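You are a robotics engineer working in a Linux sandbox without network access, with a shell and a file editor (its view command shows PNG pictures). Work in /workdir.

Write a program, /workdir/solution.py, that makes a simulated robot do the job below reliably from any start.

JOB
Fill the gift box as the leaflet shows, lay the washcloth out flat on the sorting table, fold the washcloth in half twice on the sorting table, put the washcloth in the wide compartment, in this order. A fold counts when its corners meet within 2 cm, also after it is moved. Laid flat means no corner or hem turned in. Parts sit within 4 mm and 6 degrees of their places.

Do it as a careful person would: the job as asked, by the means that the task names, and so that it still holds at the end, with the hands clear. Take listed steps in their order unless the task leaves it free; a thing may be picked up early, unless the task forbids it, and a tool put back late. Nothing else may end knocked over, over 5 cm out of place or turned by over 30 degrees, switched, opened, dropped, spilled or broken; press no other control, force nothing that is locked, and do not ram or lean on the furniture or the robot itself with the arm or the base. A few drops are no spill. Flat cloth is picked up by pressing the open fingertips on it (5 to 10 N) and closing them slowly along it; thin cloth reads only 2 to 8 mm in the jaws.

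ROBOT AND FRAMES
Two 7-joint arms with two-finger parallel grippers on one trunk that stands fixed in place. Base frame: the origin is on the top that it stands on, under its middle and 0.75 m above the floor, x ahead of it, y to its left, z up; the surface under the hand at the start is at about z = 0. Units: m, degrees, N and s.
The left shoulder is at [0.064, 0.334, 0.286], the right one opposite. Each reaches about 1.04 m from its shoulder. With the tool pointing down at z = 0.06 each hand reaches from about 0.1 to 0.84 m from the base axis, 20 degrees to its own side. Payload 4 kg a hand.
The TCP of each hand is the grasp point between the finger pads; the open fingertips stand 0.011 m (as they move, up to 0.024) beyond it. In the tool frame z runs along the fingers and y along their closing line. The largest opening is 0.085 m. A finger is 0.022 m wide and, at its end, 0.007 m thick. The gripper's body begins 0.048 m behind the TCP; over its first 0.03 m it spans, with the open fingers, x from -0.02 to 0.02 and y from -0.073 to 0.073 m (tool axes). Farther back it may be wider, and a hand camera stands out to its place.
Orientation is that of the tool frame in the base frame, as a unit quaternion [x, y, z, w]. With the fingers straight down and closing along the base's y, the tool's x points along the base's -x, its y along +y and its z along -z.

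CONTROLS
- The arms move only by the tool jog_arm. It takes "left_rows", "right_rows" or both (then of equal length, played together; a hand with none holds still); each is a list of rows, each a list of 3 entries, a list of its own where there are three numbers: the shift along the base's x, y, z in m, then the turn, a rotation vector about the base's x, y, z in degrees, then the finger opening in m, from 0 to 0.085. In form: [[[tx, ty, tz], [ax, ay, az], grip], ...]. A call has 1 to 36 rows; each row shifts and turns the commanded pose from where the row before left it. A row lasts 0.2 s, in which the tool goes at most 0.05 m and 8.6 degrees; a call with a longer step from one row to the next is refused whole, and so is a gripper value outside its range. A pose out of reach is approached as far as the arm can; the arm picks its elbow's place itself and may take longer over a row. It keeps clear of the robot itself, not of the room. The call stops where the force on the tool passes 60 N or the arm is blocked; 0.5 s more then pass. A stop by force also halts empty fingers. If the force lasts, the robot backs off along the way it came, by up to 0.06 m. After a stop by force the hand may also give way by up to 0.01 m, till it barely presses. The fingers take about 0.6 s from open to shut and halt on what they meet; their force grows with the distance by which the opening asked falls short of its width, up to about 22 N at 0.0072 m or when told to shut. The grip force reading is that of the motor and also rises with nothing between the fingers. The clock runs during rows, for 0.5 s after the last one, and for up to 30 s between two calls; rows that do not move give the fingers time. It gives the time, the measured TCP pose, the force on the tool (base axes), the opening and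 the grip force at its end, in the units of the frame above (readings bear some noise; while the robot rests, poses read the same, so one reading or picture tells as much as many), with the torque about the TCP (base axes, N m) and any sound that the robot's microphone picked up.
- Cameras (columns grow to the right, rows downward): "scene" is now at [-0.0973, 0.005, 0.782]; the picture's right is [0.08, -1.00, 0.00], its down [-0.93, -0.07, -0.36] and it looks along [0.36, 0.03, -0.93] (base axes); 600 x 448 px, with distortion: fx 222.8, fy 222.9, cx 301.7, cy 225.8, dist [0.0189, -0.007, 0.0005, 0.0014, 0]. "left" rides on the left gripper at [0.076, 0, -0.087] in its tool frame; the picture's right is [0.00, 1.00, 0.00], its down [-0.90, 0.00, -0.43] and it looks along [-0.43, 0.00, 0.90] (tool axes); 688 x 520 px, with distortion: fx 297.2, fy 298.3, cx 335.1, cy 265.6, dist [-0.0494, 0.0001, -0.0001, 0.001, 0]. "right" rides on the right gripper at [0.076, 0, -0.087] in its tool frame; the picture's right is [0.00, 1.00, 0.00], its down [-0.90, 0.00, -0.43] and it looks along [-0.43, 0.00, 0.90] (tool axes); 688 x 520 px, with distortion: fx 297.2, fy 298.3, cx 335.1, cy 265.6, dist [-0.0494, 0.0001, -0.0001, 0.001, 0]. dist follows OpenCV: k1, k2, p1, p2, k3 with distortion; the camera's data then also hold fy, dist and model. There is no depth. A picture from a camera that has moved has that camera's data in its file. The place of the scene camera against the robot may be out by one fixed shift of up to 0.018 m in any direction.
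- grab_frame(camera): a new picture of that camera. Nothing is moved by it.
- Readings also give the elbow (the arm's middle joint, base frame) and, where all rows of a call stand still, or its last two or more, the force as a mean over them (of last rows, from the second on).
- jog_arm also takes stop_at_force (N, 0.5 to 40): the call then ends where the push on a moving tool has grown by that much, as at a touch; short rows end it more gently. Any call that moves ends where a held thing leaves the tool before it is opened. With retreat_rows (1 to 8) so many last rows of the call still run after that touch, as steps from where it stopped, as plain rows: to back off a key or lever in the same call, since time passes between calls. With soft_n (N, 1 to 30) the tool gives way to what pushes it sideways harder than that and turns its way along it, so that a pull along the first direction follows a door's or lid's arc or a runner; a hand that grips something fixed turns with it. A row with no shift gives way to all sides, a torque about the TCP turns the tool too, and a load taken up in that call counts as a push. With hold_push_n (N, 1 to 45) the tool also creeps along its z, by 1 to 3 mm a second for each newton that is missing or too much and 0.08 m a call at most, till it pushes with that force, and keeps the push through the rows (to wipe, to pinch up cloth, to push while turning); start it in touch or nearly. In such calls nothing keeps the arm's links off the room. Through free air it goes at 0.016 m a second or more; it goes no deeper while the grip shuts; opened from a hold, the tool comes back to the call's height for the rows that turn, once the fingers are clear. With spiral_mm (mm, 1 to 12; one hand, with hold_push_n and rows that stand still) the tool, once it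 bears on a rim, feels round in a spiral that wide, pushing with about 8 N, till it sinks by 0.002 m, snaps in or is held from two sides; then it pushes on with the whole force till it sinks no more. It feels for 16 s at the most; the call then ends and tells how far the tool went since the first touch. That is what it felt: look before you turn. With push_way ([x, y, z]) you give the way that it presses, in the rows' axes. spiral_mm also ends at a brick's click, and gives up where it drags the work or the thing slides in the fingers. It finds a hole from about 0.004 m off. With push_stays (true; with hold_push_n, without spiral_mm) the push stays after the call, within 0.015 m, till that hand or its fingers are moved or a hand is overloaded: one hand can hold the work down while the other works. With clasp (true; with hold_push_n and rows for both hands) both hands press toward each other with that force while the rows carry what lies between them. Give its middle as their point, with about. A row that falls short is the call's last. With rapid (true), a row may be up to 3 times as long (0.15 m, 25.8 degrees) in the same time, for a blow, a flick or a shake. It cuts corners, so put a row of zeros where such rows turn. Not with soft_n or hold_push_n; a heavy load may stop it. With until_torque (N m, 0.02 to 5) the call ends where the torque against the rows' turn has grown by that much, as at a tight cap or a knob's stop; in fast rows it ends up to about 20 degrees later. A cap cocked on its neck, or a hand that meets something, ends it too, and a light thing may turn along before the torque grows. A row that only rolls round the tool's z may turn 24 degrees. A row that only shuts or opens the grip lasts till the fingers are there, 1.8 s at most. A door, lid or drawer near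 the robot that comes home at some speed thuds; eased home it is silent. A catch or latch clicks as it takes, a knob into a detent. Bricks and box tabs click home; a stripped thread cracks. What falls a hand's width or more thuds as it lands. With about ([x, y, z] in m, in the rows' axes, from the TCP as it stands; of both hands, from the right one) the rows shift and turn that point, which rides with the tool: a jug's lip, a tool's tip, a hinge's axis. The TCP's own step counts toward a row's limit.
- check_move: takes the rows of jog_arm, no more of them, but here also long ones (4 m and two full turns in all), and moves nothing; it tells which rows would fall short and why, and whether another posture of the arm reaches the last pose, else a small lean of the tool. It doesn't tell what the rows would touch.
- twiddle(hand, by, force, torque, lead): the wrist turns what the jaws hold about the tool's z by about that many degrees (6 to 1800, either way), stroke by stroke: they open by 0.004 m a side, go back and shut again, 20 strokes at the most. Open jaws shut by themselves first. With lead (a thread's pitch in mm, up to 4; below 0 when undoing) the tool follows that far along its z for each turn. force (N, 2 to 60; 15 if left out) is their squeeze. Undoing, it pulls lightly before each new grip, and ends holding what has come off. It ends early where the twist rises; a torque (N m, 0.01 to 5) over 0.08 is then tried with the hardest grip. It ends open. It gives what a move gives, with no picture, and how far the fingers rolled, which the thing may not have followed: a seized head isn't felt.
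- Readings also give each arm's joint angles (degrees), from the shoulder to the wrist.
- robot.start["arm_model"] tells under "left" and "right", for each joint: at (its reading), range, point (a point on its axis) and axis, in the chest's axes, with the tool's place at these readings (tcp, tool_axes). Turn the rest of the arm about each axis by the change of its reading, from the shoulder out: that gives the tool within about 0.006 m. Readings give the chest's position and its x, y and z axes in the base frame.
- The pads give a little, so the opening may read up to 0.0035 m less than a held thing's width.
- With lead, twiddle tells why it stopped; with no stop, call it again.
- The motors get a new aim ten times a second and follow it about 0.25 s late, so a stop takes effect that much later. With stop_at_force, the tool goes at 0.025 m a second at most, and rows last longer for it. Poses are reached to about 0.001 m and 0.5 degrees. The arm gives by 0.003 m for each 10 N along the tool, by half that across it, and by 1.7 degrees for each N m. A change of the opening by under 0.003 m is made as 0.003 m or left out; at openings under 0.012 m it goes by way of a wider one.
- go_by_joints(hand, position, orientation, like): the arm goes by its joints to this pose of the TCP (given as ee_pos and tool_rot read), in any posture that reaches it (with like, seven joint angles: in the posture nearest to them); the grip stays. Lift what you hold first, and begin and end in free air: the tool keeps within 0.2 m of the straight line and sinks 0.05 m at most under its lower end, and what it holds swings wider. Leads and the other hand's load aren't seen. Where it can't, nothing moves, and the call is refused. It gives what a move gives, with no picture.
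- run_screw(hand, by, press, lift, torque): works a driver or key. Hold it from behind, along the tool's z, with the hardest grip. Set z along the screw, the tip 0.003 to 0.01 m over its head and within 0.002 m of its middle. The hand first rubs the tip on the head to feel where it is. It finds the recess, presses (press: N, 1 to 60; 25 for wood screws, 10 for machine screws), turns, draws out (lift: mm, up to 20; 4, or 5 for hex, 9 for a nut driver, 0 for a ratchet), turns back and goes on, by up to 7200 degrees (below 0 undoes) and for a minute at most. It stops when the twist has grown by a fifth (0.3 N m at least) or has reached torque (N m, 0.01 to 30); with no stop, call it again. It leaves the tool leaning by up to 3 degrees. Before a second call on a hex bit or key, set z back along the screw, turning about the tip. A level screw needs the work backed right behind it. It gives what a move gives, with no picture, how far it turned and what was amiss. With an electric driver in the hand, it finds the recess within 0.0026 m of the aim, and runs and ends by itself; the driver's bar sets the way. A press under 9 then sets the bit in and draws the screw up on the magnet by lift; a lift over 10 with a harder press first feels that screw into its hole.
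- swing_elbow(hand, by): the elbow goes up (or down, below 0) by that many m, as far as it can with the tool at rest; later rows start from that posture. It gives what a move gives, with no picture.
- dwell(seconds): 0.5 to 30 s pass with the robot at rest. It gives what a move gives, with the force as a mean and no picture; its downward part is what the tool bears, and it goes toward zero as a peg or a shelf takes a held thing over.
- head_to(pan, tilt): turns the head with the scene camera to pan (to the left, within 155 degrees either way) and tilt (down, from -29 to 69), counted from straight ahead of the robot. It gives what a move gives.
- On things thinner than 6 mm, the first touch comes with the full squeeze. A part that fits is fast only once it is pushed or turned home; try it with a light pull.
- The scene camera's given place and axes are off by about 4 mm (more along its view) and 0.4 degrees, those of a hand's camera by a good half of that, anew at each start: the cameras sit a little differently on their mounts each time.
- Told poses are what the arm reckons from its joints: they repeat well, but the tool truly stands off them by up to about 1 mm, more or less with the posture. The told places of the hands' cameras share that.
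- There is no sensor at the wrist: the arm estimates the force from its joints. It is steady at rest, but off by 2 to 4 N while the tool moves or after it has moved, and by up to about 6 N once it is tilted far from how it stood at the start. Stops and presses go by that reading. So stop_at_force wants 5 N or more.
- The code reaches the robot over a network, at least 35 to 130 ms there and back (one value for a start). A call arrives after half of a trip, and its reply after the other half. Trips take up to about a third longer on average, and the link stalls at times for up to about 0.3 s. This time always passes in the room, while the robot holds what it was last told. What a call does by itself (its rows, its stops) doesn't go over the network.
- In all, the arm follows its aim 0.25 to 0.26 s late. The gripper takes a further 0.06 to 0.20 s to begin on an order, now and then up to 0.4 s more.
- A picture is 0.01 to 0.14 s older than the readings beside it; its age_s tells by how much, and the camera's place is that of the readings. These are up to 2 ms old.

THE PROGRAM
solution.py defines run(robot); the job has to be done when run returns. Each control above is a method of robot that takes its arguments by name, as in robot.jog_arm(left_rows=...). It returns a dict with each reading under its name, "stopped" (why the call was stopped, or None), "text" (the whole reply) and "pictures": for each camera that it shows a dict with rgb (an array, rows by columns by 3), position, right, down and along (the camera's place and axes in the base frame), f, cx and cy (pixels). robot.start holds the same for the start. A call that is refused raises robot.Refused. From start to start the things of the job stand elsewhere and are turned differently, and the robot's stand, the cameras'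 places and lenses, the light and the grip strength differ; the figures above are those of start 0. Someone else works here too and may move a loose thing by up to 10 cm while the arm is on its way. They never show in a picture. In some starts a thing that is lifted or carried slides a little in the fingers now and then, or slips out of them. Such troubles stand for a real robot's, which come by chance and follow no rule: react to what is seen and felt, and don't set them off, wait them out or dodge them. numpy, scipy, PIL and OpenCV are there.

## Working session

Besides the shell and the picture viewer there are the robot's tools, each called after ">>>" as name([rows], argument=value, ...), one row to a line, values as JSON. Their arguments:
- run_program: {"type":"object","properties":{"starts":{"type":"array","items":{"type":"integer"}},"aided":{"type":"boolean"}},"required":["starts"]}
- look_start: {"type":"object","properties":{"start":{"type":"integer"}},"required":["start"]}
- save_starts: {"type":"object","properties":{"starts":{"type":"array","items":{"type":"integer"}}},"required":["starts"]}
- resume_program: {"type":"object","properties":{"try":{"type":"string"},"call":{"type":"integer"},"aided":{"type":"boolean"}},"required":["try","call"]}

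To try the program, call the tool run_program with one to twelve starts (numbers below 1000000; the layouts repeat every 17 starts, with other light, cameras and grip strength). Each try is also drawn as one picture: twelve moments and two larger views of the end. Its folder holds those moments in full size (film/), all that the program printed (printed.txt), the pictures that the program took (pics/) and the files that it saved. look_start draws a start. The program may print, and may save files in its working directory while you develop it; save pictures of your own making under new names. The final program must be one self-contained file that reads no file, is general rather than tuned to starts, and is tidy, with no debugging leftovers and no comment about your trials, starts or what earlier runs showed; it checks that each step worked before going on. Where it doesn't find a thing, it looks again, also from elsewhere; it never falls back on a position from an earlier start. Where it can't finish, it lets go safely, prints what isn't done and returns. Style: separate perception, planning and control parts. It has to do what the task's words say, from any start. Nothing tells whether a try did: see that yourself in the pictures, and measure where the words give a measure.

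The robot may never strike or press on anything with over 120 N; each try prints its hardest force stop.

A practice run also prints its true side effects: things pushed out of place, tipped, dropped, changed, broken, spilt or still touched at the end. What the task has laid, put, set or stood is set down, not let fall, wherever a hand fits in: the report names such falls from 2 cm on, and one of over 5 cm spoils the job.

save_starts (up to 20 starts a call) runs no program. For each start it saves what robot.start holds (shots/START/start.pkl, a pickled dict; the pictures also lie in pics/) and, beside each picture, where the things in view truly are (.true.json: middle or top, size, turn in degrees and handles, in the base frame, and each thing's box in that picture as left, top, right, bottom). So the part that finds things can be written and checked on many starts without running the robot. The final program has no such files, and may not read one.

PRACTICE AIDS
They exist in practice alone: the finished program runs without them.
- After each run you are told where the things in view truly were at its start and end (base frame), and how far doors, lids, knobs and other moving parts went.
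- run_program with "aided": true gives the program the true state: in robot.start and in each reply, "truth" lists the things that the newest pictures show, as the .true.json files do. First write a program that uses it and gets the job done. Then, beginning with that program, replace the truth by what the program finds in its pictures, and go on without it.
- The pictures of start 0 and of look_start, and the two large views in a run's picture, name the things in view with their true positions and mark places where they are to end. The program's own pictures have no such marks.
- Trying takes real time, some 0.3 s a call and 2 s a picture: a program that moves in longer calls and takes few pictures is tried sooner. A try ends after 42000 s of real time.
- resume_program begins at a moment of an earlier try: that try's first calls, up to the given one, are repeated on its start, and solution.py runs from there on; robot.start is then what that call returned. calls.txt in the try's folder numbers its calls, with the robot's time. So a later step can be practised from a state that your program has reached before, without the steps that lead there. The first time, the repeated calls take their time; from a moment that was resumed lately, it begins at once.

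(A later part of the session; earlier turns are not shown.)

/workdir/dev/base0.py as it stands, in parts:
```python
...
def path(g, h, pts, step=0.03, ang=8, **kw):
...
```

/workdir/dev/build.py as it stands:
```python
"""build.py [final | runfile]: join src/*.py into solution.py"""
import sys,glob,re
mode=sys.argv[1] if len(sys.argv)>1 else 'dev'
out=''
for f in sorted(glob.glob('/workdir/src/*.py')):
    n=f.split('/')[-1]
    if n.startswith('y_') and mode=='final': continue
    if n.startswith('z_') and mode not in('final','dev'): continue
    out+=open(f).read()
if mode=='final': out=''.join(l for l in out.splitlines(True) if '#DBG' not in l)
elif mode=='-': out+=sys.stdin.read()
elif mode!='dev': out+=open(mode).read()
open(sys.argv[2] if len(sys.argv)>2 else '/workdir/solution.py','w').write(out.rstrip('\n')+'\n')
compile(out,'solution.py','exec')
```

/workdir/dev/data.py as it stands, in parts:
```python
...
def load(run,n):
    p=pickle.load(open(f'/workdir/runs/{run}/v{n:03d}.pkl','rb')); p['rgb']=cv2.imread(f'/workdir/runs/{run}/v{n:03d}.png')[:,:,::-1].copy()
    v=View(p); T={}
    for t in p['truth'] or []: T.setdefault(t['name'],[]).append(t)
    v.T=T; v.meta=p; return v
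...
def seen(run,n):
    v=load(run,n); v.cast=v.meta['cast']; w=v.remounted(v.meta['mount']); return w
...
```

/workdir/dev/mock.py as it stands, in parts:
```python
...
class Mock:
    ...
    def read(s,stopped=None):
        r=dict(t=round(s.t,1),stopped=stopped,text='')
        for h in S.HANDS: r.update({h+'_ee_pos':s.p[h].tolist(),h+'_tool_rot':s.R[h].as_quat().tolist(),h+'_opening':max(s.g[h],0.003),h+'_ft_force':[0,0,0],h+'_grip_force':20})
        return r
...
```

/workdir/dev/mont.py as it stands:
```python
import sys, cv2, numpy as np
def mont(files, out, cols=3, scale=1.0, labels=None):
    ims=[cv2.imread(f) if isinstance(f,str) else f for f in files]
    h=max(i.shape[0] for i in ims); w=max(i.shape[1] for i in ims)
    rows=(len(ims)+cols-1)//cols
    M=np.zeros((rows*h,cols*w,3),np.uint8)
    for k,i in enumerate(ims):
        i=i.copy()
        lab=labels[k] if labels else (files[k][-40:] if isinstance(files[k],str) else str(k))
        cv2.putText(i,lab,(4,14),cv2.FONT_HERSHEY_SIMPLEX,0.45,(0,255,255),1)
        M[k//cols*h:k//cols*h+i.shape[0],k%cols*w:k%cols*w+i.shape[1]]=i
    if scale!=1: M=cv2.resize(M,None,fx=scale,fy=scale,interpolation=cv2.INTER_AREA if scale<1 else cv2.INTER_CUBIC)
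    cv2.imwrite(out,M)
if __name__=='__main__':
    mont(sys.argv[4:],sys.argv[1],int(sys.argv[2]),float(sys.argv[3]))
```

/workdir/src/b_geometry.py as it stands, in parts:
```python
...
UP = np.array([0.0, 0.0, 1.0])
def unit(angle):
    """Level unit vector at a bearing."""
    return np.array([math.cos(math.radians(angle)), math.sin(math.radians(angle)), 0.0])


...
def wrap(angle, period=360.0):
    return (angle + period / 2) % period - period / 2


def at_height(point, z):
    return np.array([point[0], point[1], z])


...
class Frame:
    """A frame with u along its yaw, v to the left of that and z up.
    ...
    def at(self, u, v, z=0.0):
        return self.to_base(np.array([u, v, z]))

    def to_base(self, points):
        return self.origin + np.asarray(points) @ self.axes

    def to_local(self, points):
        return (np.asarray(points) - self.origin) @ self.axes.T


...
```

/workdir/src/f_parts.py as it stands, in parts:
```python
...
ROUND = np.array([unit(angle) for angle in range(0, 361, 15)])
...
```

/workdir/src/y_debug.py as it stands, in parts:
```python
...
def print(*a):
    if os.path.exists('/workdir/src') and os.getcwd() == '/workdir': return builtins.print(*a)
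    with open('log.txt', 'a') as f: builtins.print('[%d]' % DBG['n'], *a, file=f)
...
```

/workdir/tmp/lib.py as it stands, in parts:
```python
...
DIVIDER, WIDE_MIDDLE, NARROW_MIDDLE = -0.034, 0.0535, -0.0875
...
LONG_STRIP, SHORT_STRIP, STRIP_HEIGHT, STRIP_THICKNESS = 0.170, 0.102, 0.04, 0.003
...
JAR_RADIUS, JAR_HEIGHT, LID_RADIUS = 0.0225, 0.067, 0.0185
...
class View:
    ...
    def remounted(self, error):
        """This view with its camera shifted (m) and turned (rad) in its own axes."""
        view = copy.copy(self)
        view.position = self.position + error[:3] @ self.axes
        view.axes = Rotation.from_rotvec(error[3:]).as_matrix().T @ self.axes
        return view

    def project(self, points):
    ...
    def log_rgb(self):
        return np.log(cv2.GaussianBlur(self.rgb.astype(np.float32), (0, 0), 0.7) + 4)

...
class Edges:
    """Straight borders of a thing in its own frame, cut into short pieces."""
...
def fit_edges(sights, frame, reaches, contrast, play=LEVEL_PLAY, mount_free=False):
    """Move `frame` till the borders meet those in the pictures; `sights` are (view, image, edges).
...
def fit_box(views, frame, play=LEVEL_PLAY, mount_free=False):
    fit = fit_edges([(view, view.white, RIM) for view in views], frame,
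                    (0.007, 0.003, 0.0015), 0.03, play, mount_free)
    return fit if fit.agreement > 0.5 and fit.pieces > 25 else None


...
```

```bash
cd /workdir; cut -c1-260 runs/044_start101/log.txt | head -50; echo ======; sed -n '/BOX DONE/,$p' runs/044_start100/log.txt | cut -c1-260; echo =====; tail -22 runs/044_start102/log.txt | cut -c1-200
```

```text
[5] box [0.529, -0.064, 0.0] -45.27252881098413 0.9948186528497409 [ 0.00148738  0.00134714  0.00374921 -0.00044054 -0.00090601  0.00379368]
[8] long strip t 35.9
[9]   rough [-1.4, -1.2, 0.0] y0.4 t0/0.0@45 27
[10]   fine [-0.5, -1.1, 0.0] y0.2 t0/0.0@45 27
[10]   grasp long strip Grasp(along=0.0, depth=0.016, lean=0, width=0.003) yaws 135 135 room 0.0120 0.0243
[10]   gripped 0.0029 [ 1.4 -1.5  0.4]
[11]   lifted [-0.9, -0.1, -0.7] y0.1 t0/0.2@186 op 0.0029
[12]   box (array([ 0. , -0.1,  0. ]), '0.03', 68)
[12]   above [-0.9, 0.3, -0.2] y-0.5 t0/0.3@132 op 0.0029
[12]   seat 0.0327 0 0 [ 0.5 -1.8 -0.7] True
[12]   seat 0.0286 0 0 [-0.6 -1.2 -1.6] True
[12]   seat 0.0260 0 0.001 [1.6 0.8 2.1] True
[12]   seat 0.0265 0 -0.001 [ 1.5 -0.2  1. ] True
[12]   seat 0.0264 0.001 0 [ 3.2 -1.8  1.3] True
[12]   seat 0.0260 -0.001 0 [ 0.8 -0.9  0.4] True
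[12]   seat 0.0254 0 0.002 [ 0.6 -0.8  0.1] True
[12]   seat 0.0278 0 -0.002 [ 1.2 -1.5  1.3] True
[13]   handed back 0.06359963195087857 [-1.9, -0.1, 2.4] y-0.8 t6/0.9@127 op 0.0031
[13] The long strip needs another try: it does not go in
[14]    truth [{'name': 'long strip', 'centre': [0.571, -0.477, 0.091], 'size': [0.17, 0.003, 0.04], 'yaw': -46.0, 'tilt': 7, 'foot_top_z': [0.064, 0.119]}]
[15]   rough [21.4, -50.2, 63.0] y3.8 t7/0.0@45 24
[16]   fine None 6
[17]   rough [21.4, -50.4, 63.0] y3.7 t7/0.0@45 24
[18]   fine None 7
[19]   rough None 7
[20]   rough None 0
[21]   rough [-30.1, 60.1, 63.0] y-0.9 t7/0.0@45 15
[22]   fine None 3
[23]   rough None 0
[23] The long strip needs another try: the long strip is not in sight
======
[68] BOX DONE 289.5
[68]   strip [0.217, -0.033, 0.0] [0.031 0.02  0.024]
[68] lane [0.361, 0.106, 0.0] -6 spread [0.242, 0.007, 0.0] 0.05769605469504313
[69] survey t 293.4 area 0.29 flat False ('open 0.29 top 0.063', [[0.215, -0.062, 0.003], [0.11, -0.006, 0.006], [0.124, -0.121, 0.032], [0.242, -0.134, 0.003]])
[70]   pinched left z 0.0075 op 0.0043 gf 31.9 lean [0. 0. 0.] c2:27mm
[71]  trail length 0.300 held c2:31mm end c0:1mm flaw 0.3
[72]   pinched left z 0.0050 op 0.0019 gf 31.8 lean [ 0. -0.  0.] c0:26mm
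[72]    jog left t 337.1 [0.169, -0.049, 0.159] goal [0.104, -0.102, 0.059] yaw 69/64 F [-0.6  0.8  0.2] op 0.0 stopped in row 14 (left hand): the held thing left the tool; the commanded pose is now the measured one
[72] Flattening starts over: stopped in row 14 (left hand): the held thing left the tool; the commanded pose is now the measured one
[73] survey t 342.4 area 0.46 flat False ('open 0.45 top 0.031', [[0.109, -0.058, 0.015], [0.357, 0.021, 0.017], [0.322, 0.06, 0.003], [0.244, 0.04, 0.003]])
[74]   pinched left z 0.0084 op 0.006 gf 7.7 lean [-0.  0.  0.] c2:59mm
[75]  trail length 0.242 held c2:60mm end c0:1mm flaw 0.6
[76]   pinched left z 0.0106 op 0.0048 gf 31.6 lean [-0.  0.  0.] c0:29mm
[77]  trail length 0.198 held c0:59mm end c3:2mm flaw 0.6
[78]   pinched left z 0.0089 op 0.0048 gf 6.3 lean [ 0. -0.  0.] c2:21mm
[79]  trail length 0.295 held c3:5mm end c1:28mm flaw 0.4
[80]   pinched right z 0.0080 op 0.006 gf 7.2 lean [ 0. -0.  0.] c1:21mm
[81]    apex [0.314, 0.054, 0.004] len 0.248 ang 109 flaw 1.1 c1:112mm
[82]   pinched right z 0.0055 op 0.0067 gf 5.7 lean [-9.  5.  0.] c1:99mm
[82]  felt 0.2824 {'left': np.float64(135.05769605469504), 'right': np.float64(135.05769605469507)} False
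[82]  felt 0.2830 {'left': np.float64(-44.94230394530496), 'right': np.float64(135.05769605469507)} False
[82] Flattening starts over: the hands do not hold the ends of one hem
[83] survey t 466.0 area 0.40 flat False ('open 0.40 top 0.052', [[0.32, 0.051, 0.003], [0.381, -0.006, 0.01], [0.215, -0.038, 0.008], [0.093, 0.044, 0.007]])
[84]   pinched left z 0.0066 op 0.0024 gf 31.8 lean [-5. -1.  0.] c3:30mm
[85]  trail length 0.357 held c3:3mm end c1:1mm flaw 0.5
[86]   pinched right z 0.0046 op 0.0053 gf 6.3 lean [-0.  0.  0.] c1:25mm
[87] Flattening starts over: no corner of the cloth is in sight
[88] survey t 512.4 area 0.65 flat False ('open 0.64 top 0.025', [[0.236, 0.027, 0.009], [0.433, -0.031, 0.009], [0.247, 0.044, 0.003], [0.067, -0.054, 0.007]])
[89]   pinched left z 0.0053 op 0.0053 gf 4.8 lean [3. 4. 0.] c3:27mm
[90]  trail length 0.363 held c3:3mm end c1:0mm flaw 0.4
[91]   pinched right z 0.0047 op 0.0043 gf 5.7 lean [ 0. -0.  0.] c1:26mm
[92]    apex [0.273, 0.106, 0.004] len 0.258 ang 125 flaw 1.8 c0:66mm
[93]   pinched right z 0.0069 op 0.0053 gf 4.7 lean [ 0. -0.  0.] c0:37mm
[93]  felt 0.2769 {'left': np.float64(135.05769605469504), 'right': np.float64(135.05769605469507)} True
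[93]  felt 0.2663 {'left': np.float64(-44.94230394530496), 'right': np.float64(135.05769605469507)} True
[93] Flattening starts over: the hands do not hold the ends of one hem
[94] survey t 586.5 area 0.50 flat False ('open 0.50 top 0.059', [[0.359, 0.08, 0.003], [0.416, 0.006, 0.009], [0.164, 0.086, 0.003], [0.098, 0.06, 0.007]])
[95]   pinched left z 0.0077 op 0.0036 gf 31.3 lean [0. 0. 0.] c3:100mm
[96]  trail length 0.256 held c3:83mm end c0:1mm flaw 0.3
[97]   pinched left z 0.0052 op 0.0024 gf 31.9 lean [ 0. -0.  0.] c0:25mm
[98]  trail length 0.321 held c0:2mm end c2:1mm flaw 0.2
[99]   pinched right z 0.0068 op 0.0 gf 25.7 lean [ 0. -0.  0.] c2:27mm
[99] Flattening starts over: the cloth slipped out of the fingers
[99]    jog right t 648.2 [0.612, -0.245, 0.246] goal [0.672, -0.318, 0.28] yaw 132/135 F [-0.4 -0.3 -1. ] op 0.0852 the right arm fell short
[99]      ['right hand out of reach, approached as far as the arm can: row 10 (row 10: joint 1 at its end (1 is at the shoulder); short by 0.013 m and 1.0 degrees)']
[99] Flattening starts over: the right arm fell short
[99]    jog right t 652.3 [0.613, -0.245, 0.247] goal [0.672, -0.318, 0.28] yaw 132/135 F [-1.1  0.4  0.6] op 0.0847 the right arm fell short
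[99]      ['right hand out of reach, approached as far as the arm can: row 1 (row 1: joint 1 at its end (1 is at the shoulder); short by 0.032 m and 1.0 degrees)']
[99] Flattening starts over: the right arm fell short
[99]    jog right t 656.8 [0.615, -0.246, 0.249] goal [0.672, -0.318, 0.28] yaw 132/135 F [-0.5  0.5  0. ] op 0.0852 the right arm fell short
[99]      ['right hand out of reach, approached as far as the arm can: row 1 (row 1: joint 1 at its end (1 is at the shoulder); short by 0.031 m and 1.0 degrees)']
[99] Flattening starts over: the right arm fell short
[99]    jog right t 661.0 [0.616, -0.247, 0.25] goal [0.672, -0.318, 0.28] yaw 133/135 F [-0.4 -0.1 -0.3] op 0.0852 the right arm fell short
[99]      ['right hand out of reach, approached as far as the arm can: row 1 (row 1: joint 1 at its end (1 is at the shoulder); short by 0.031 m and 1.0 degrees)']
[99] Flattening starts over: the right arm fell short
[99]    jog right t 665.6 [0.616, -0.248, 0.251] goal [0.672, -0.318, 0.28] yaw 132/135 F [ 0.   0.2 -0.4] op 0.0852 the right arm fell short
[99]      ['right hand out of reach, approached as far as the arm can: row 1 (row 1: joint 1 at its end (1 is at the shoulder); short by 0.031 m and 1.0 degrees)']
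[99] Flattening starts over: the right arm fell short
[99] Not done: the washcloth did not come to lie flat
[99] end 668.5
=====
[63]   seat -0.0000 0 0 [-1.1 -0.1 -0.9] False
[64]   down [0.1, -0.2, 0.5] y0.0 t0/0.0@180 op 0.0372
[65]   placed [0.9, -0.6, 0.5] y0.0 t0/0.0@45
[65] purple jar t 250.7
[66]   lid [2.2, -0.5, 1.0] y0.0 t0/5.0@-3 20
[67]   lid [-0.4, 0.1, 0.4] y0.0 t0/0.8@119 41
[67]   grasp purple jar Grasp(along=0.0, depth=0.013712971401004647, lean=-12, width=0.037) yaws 15 15 room 0.0120 0.0090
[68]   gripped 0.0372 [-1.1 -0.3  0. ]
[69]   lifted [0.3, 0.3, 0.2] y0.0 t0/0.3@61 op 0.0372
[70]   box (array([ 0.5, -0.9,  0. ]), '0.05', 26)
[70]   above [-0.4, 0.0, 0.1] y0.0 t0/0.3@59 op 0.0372
[70]   seat 0.0001 0 0 [-0.8  0.5  1.6] False
[71]   down [0.7, 0.4, 0.4] y0.0 t0/0.4@77 op 0.0372
[72]   placed [-0.2, -0.3, 0.5] y0.0 t0/0.0@45
[72] orange jar t 280.3
[73]   lid None 14
[75]   lid None 14
[77]   lid None 12
[79]   lid None 11
[81]   lid None 12
[83]   lid None 12
[83] The orange jar needs another try: the orange jar is not in sight
```

View /workdir/runs/044_start101/film.png

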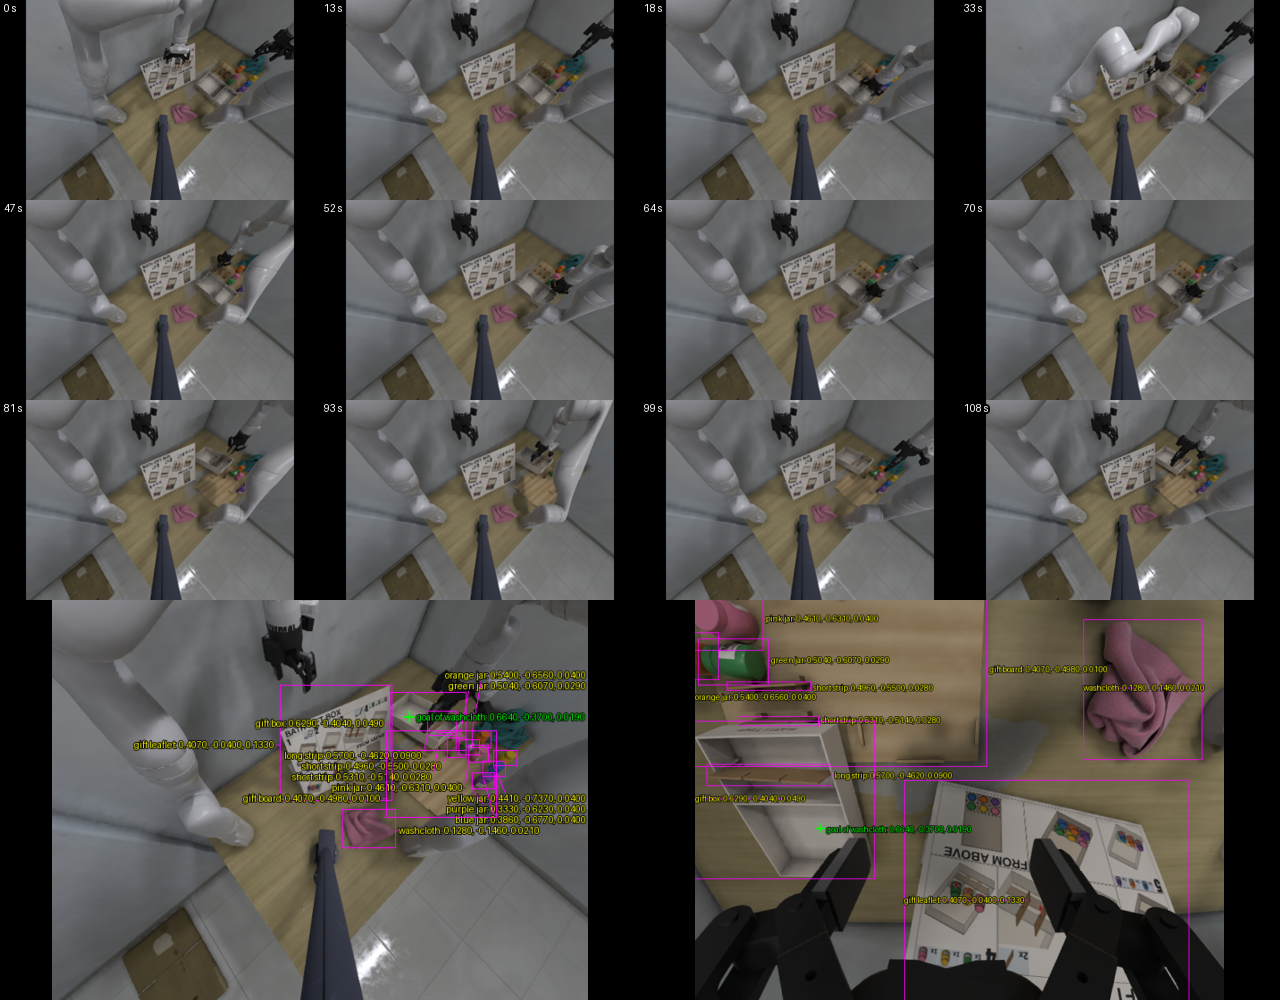

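```bash
cd /workdir; sed -n 22,50p runs/044_start101/calls.txt | cut -c1-220; python3 - <<'EOF'
import pickle,glob
for r in ('044_start100','044_start101','044_start102','043_start3'):
    p=pickle.load(open(f'runs/{r}/v005.pkl','rb'))
    print(r,[(t['name'],t['size']) for t in p['truth'] if 'size' in t and 'jar' not in t['name']])
EOF
grep -h "seat \|seated\|strip t" runs/044_start100/log.txt runs/044_start102/log.txt | cut -c1-120; R=runs/044_start101; python3 dev/mont.py tmp/m.jpg 2 1 $R/v012.png $R/v013.png runs/044_start102/v073.png runs/044_start102/v074.png
```

```text
22 39.8 s jog_arm
23 40.0 s grab_frame
24 43.9 s jog_arm
25 44.8 s jog_arm
26 46.7 s jog_arm
27 47.9 s jog_arm
28 49.3 s jog_arm
29 49.5 s grab_frame
30 52.4 s jog_arm
31 52.5 s grab_frame
32 53.8 s jog_arm
33 55.7 s jog_arm
34 57.0 s jog_arm
35 58.2 s jog_arm
36 59.2 s jog_arm
37 60.6 s jog_arm
38 61.7 s jog_arm
39 62.9 s jog_arm
40 64.0 s jog_arm
41 65.2 s jog_arm
42 66.3 s jog_arm
43 67.5 s jog_arm
44 68.6 s jog_arm
45 70.0 s jog_arm
46 71.0 s jog_arm
47 72.2 s jog_arm
48 75.7 s jog_arm
49 76.8 s jog_arm
50 77.0 s grab_frame
044_start100 [('long strip', [0.17, 0.003, 0.04]), ('short strip', [0.102, 0.003, 0.04]), ('short strip', [0.102, 0.003, 0.04]), ('sorting table', [1.34, 0.715]), ('wide compartment', [0.17, 0.17]), ('gift box', [0.178, 0.285, 0.05]), ('gift board', [0.42, 0.3, 0.02]), ('gift leaflet', [0.42, 0.193, 0.265])]
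044_start101 [('long strip', [0.17, 0.003, 0.04]), ('short strip', [0.102, 0.003, 0.04]), ('short strip', [0.102, 0.003, 0.04]), ('sorting table', [1.34, 0.715]), ('wide compartment', [0.17, 0.17]), ('gift box', [0.178, 0.285, 0.05]), ('gift board', [0.42, 0.3, 0.02]), ('gift leaflet', [0.42, 0.193, 0.265])]
044_start102 [('long strip', [0.17, 0.003, 0.04]), ('short strip', [0.102, 0.003, 0.04]), ('short strip', [0.102, 0.003, 0.04]), ('sorting table', [1.34, 0.715]), ('wide compartment', [0.17, 0.17]), ('gift box', [0.178, 0.285, 0.05]), ('gift board', [0.42, 0.3, 0.02]), ('gift leaflet', [0.42, 0.193, 0.265])]
043_start3 [('long strip', [0.17, 0.003, 0.04]), ('short strip', [0.102, 0.003, 0.04]), ('short strip', [0.102, 0.003, 0.04]), ('sorting table', [1.34, 0.715]), ('wide compartment', [0.17, 0.17]), ('gift box', [0.178, 0.285, 0.05]), ('gift board', [0.42, 0.3, 0.02]), ('gift leaflet', [0.42, 0.193, 0.265])]
[8] long strip t 39.3
[12]   seat 0.0002 0 0 [-0.5  0.5  0.4] False
[14] short strip t 61.4
[18]   seat 0.0001 0 0 [-0.3  0.   0.7] False
[20] short strip t 88.2
[24]   seat -0.0001 0 0 [0.3 0.6 0.7] False
[31]   seat 0.0003 0 0 [-0.5 -0.9 -1. ] False
[38]   seat 0.0008 0 0 [-0.1  0.3  0.7] False
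[45]   seat 0.0006 0 0 [-1.3 -0.9  3.7] False
[52]   seat -0.0005 0 0 [-2.  -0.3  1. ] True
[59]   seat 0.0006 0 0 [-1.3 -0.8  1.4] False
[66]   seat -0.0000 0 0 [-0.8  0.2  1.9] True
[8] long strip t 34.9
[12]   seat 0.0001 0 0 [-2.4  0.6  0.7] False
[14] short strip t 58.5
[25]   seat 0.0020 0 0 [-2.   0.6  2. ] True
[27] short strip t 105.2
[42]   seat -0.0001 0 0 [-0.3  0.2 -0.7] False
[49]   seat 0.0013 0 0 [-1.7 -0.2  1.8] True
[56]   seat 0.0004 0 0 [ 0.1  1.7 -0.5] False
[63]   seat -0.0000 0 0 [-1.1 -0.1 -0.9] False
[70]   seat 0.0001 0 0 [-0.8  0.5  1.6] False
```

View /workdir/tmp/m.jpg

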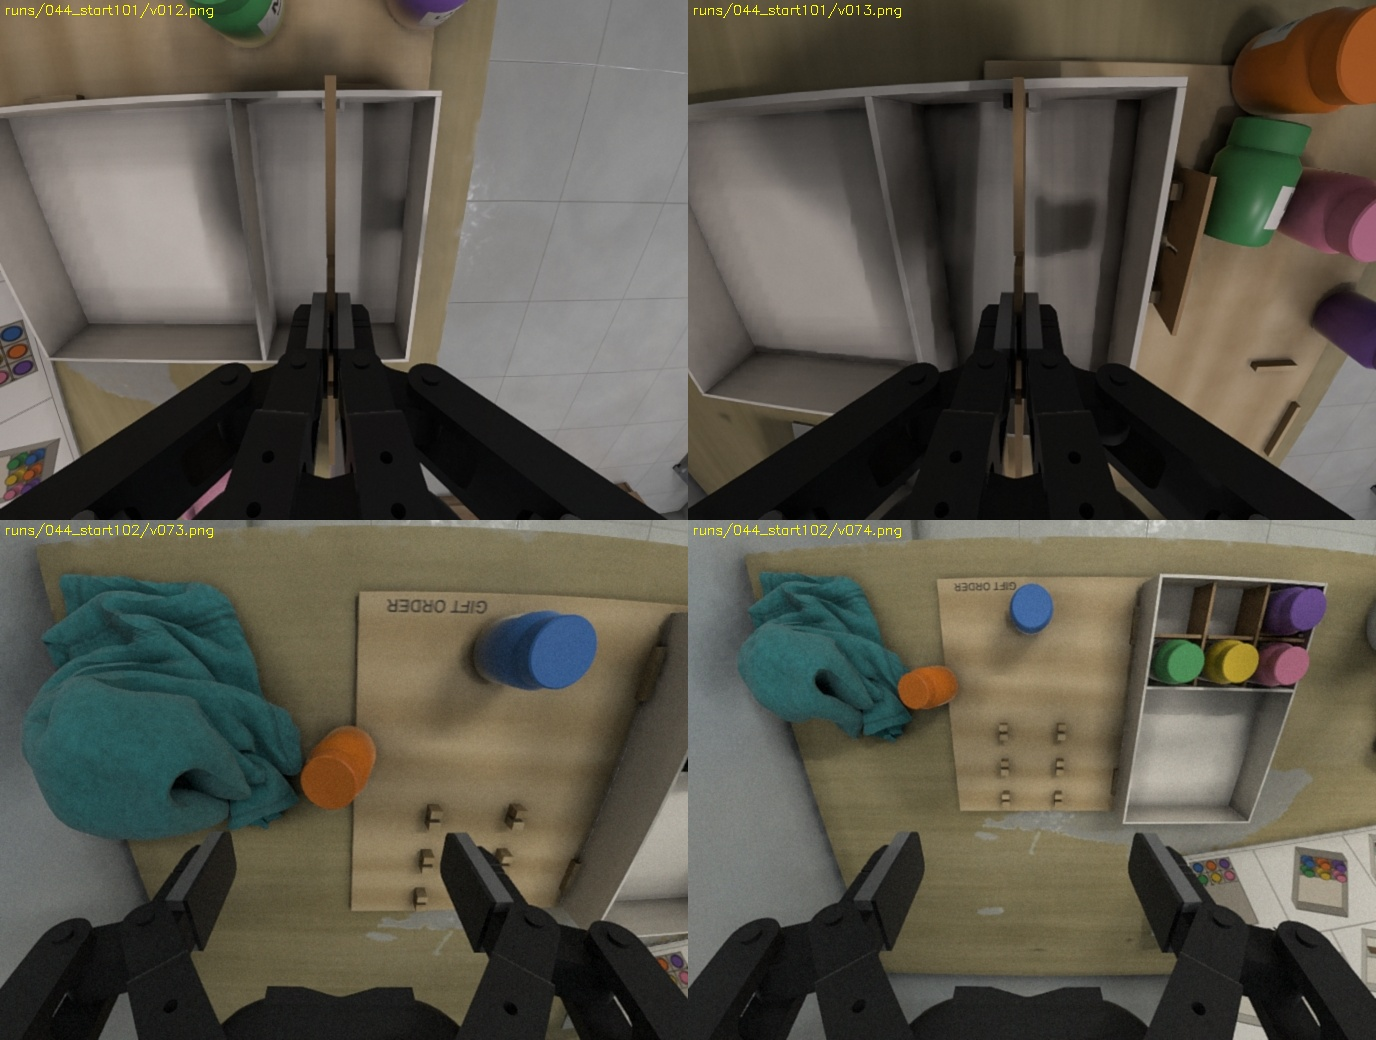

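```bash
cd /workdir; cat > tmp/t.py <<'EOF'
exec(open('/workdir/dev/data.py').read())
ims=[]
for r in ('044_start101','044_start100'):
    V=[seen(r,n) for n in (2,3,4,5)]
    m=load(r,8).meta; V=[load(r,n).remounted(load(r,12).meta['mount']) for n in (3,4,5)]
    t=[t for t in load(r,5).T['gift box']][0]
    box=fit_box(V,Frame(at_height(t['centre'],0),t['yaw'])).frame
    for v in V:
        for s in (-1,1):
            c=v.project(box.at(s*0.085,NARROW_MIDDLE,0.04)).astype(int)
            im=cv2.convertScaleAbs(v.rgb[:,:,::-1].copy(),alpha=1.5)
            im=cv2.copyMakeBorder(im,60,60,60,60,0)[max(c[1]+15,0):c[1]+105,max(c[0]+15,0):c[0]+105]
            if im.shape[:2]!=(90,90): im=np.zeros((90,90,3),np.uint8)
            im=cv2.resize(im,None,fx=4,fy=4,interpolation=cv2.INTER_CUBIC)
            for z in (0.01,0.03,0.04,0.05,0.056):
                q=(v.project(box.at(s*0.086,NARROW_MIDDLE,z))-c+45+0.5)*4-0.5
                cv2.circle(im,tuple(q.astype(int).tolist()),1,(0,0,255),-1)
            ims.append(im)
mont(ims,'tmp/m.png',4,1)
EOF
python3 tmp/t.py
```

```text
(no output)
```

View /workdir/tmp/m.png

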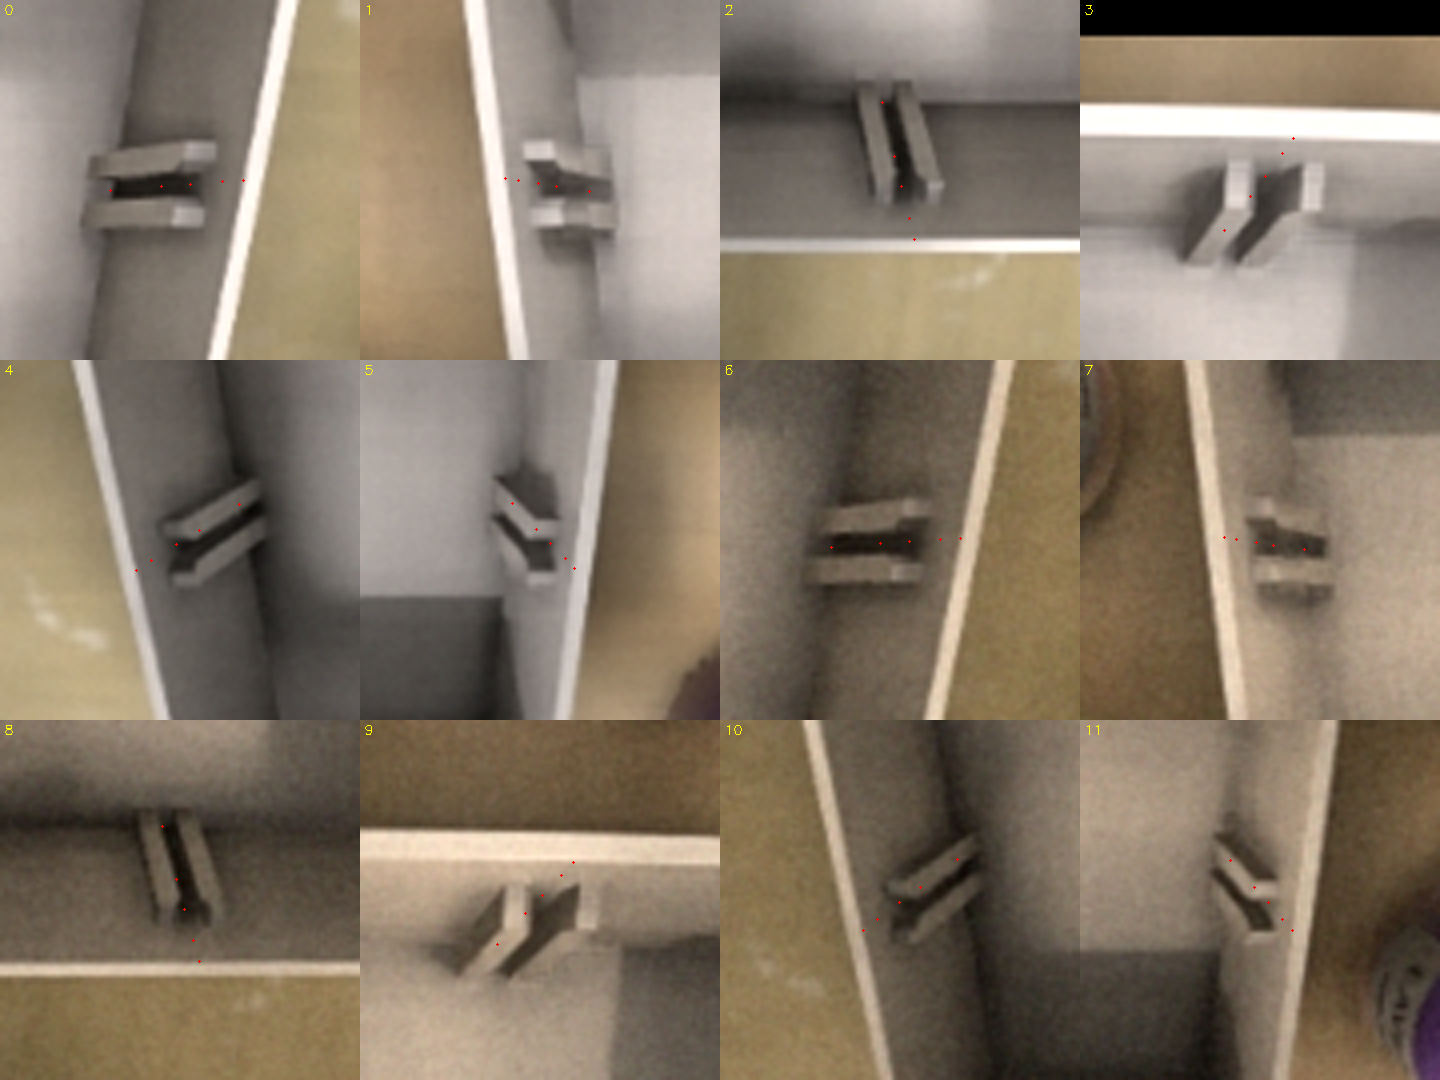

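```bash
cd /workdir; cat > tmp/t.py <<'EOF'
exec(open('/workdir/dev/data.py').read())
np.set_printoptions(precision=2,suppress=True)
import re
def top_borders(a,b):
    v=STRIP_THICKNESS/2
    return Edges([((a,s*v,0),(b,s*v,0),-s*unit(90)) for s in (-1,1)],piece=0.008)
for r in ['042_start0','043_start0','043_start3','044_start100','044_start101','044_start102']:
    if not os.path.exists(f'runs/{r}/log.txt'): continue
    for l in open(f'runs/{r}/log.txt'):
        if ' above ' not in l: continue
        n=int(re.match(r'\[(\d+)',l).group(1))
        name,length,colour,o,yaw,lean,along=pickle.load(open(f'runs/{r}/h{n:03d}.pkl','rb'))
        if colour: continue
        v=seen(r,n); f=Frame(o,yaw,lean)
        t=load(r,5).T['gift box'][0]; box=fit_box([v],Frame(at_height(t['centre'],0),t['yaw']))
        e=top_borders(-length/2+0.003,along-0.016)
        out=[]
        for img in (v.brown,-v.log_rgb[...,2]):
            fit=fit_edges([(v,img,e)],f,(0.002,0.001,0.0005),0.015,(0,0.002,0,1,0,0))
            out.append('dy %.2f dyaw %.2f %d/%d'%(f.to_local(fit.frame.origin)[1]*1e3,fit.frame.yaw-f.yaw,fit.pieces,len(e.points)))
        print(r,n,name,out,'box yaw %.2f'%box.frame.yaw if box else None,'hand %.2f'%wrap(yaw,90),v.meta['mount']*1e3)
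EOF
python3 tmp/t.py
```

```text
043_start0 13 long strip ['dy -0.16 dyaw -0.12 9/16', 'dy -0.45 dyaw -0.25 16/16'] box yaw -45.28 hand 44.46 [-1.37  1.56  2.87  2.21  2.77  3.49]
043_start0 21 short strip ['dy -0.71 dyaw 0.17 10/14', 'dy -1.02 dyaw -1.32 9/14'] box yaw -45.35 hand 44.46 [-1.37  1.56  2.87  2.21  2.77  3.49]
043_start0 30 short strip ['dy -0.56 dyaw -0.18 13/14', 'dy -0.89 dyaw -1.68 9/14'] box yaw -45.38 hand -44.97 [-1.37  1.56  2.87  2.21  2.77  3.49]
043_start3 13 long strip ['dy -0.28 dyaw -0.13 10/16', 'dy -0.49 dyaw -0.12 14/16'] box yaw -45.16 hand 44.44 [-2.32 -2.08  3.28 -0.38 -1.74  6.19]
043_start3 21 short strip ['dy -0.03 dyaw 0.01 1/2', 'dy 0.61 dyaw -0.11 2/2'] box yaw -45.41 hand 44.74 [-2.32 -2.08  3.28 -0.38 -1.74  6.19]
043_start3 30 short strip ['dy -0.71 dyaw 0.08 13/14', 'dy -0.74 dyaw -0.27 13/14'] box yaw -44.20 hand 44.29 [-2.32 -2.08  3.28 -0.38 -1.74  6.19]
044_start100 12 long strip ['dy 0.29 dyaw 0.17 8/16', 'dy -0.11 dyaw 0.06 16/16'] box yaw -45.06 hand 44.97 [-1.4  -1.54 -0.92  2.34  5.83  0.32]
044_start100 18 short strip ['dy 0.34 dyaw -0.10 12/14', 'dy 0.52 dyaw 0.15 7/14'] box yaw -45.10 hand 44.91 [-1.4  -1.54 -0.92  2.34  5.83  0.32]
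044_start100 24 short strip ['dy 0.05 dyaw -0.01 1/2', 'dy -0.29 dyaw 0.06 2/2'] box yaw -45.31 hand 44.92 [-1.4  -1.54 -0.92  2.34  5.83  0.32]
044_start101 12 long strip ['dy -0.24 dyaw 0.10 9/16', 'dy -1.22 dyaw -0.55 15/16'] box yaw -45.25 hand 44.46 [ 1.49  1.35  3.75 -0.44 -0.91  3.79]
044_start102 12 long strip ['dy -0.63 dyaw -0.54 8/16', 'dy 0.07 dyaw -0.16 16/16'] box yaw -45.11 hand 44.72 [-0.52 -0.04  1.11 -0.76 -4.97 -1.49]
044_start102 25 short strip ['dy 0.58 dyaw 0.32 11/14', 'dy 0.39 dyaw 0.12 8/14'] box yaw -45.08 hand -44.81 [-0.52 -0.04  1.11 -0.76 -4.97 -1.49]
044_start102 42 short strip ['dy -0.02 dyaw 0.00 2/2', 'dy -0.66 dyaw 0.13 2/2'] box yaw -45.15 hand 44.77 [-0.52 -0.04  1.11 -0.76 -4.97 -1.49]
```

```bash
cd /workdir; cat > tmp/t.py <<'EOF'
exec(open('/workdir/dev/data.py').read())
ims=[]
for r,n,c in (('044_start101',13,'orange'),('044_start102',73,'blue'),('043_start3',21,'purple'),('043_start3',20,'orange'),('044_start101',13,'green'),('044_start102',73,'orange')):
    v=seen(r,n); t=v.T[c+' jar'][0]; print(t)
    f=Frame(np.array(t['centre'])+UP*0.0335,0)
    q=v.project(np.array(t['centre'])).astype(int)
    im=cv2.copyMakeBorder(cv2.convertScaleAbs(v.rgb[:,:,::-1].copy(),alpha=1.4),100,100,100,100,0)[q[1]:q[1]+200,q[0]:q[0]+200]
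    im=cv2.resize(im,None,fx=2.5,fy=2.5,interpolation=cv2.INTER_CUBIC)
    if not t['tilt']:
      for rad,z in ((LID_RADIUS,0),(LID_RADIUS,-0.012),(JAR_RADIUS,-0.02),(JAR_RADIUS,-0.064)):
        for p in (v.project(f.to_base(rad*ROUND+UP*z))-q+100.5)*2.5-0.5: cv2.circle(im,tuple(p.astype(int).tolist()),1,(0,255,255),-1)
    ims.append(im)
mont(ims,'tmp/m.jpg',3,1)
EOF
python3 tmp/t.py
```

```text
{'name': 'orange jar', 'centre': [0.54, -0.656, 0.04], 'size': [0.045, 0.045, 0.067], 'yaw': 41.0, 'tilt': 0, 'foot_top_z': [0.006, 0.073]}
{'name': 'blue jar', 'centre': [0.399, -0.651, 0.04], 'size': [0.045, 0.045, 0.067], 'yaw': -83.0, 'tilt': 0, 'foot_top_z': [0.006, 0.073]}
{'name': 'purple jar', 'centre': [0.276, -0.598, 0.04], 'size': [0.045, 0.045, 0.067], 'yaw': -107.0, 'tilt': 0, 'foot_top_z': [0.006, 0.073]}
{'name': 'orange jar', 'centre': [0.436, -0.65, 0.04], 'size': [0.045, 0.045, 0.067], 'yaw': 18.0, 'tilt': 0, 'foot_top_z': [0.006, 0.073]}
{'name': 'green jar', 'centre': [0.504, -0.607, 0.029], 'size': [0.045, 0.045, 0.067], 'yaw': -143.0, 'tilt': 90, 'foot_top_z': [0.001, 0.056]}
{'name': 'orange jar', 'centre': [0.539, -0.681, 0.037], 'size': [0.045, 0.045, 0.067], 'yaw': 96.0, 'tilt': 14, 'foot_top_z': [-0.003, 0.078]}
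```

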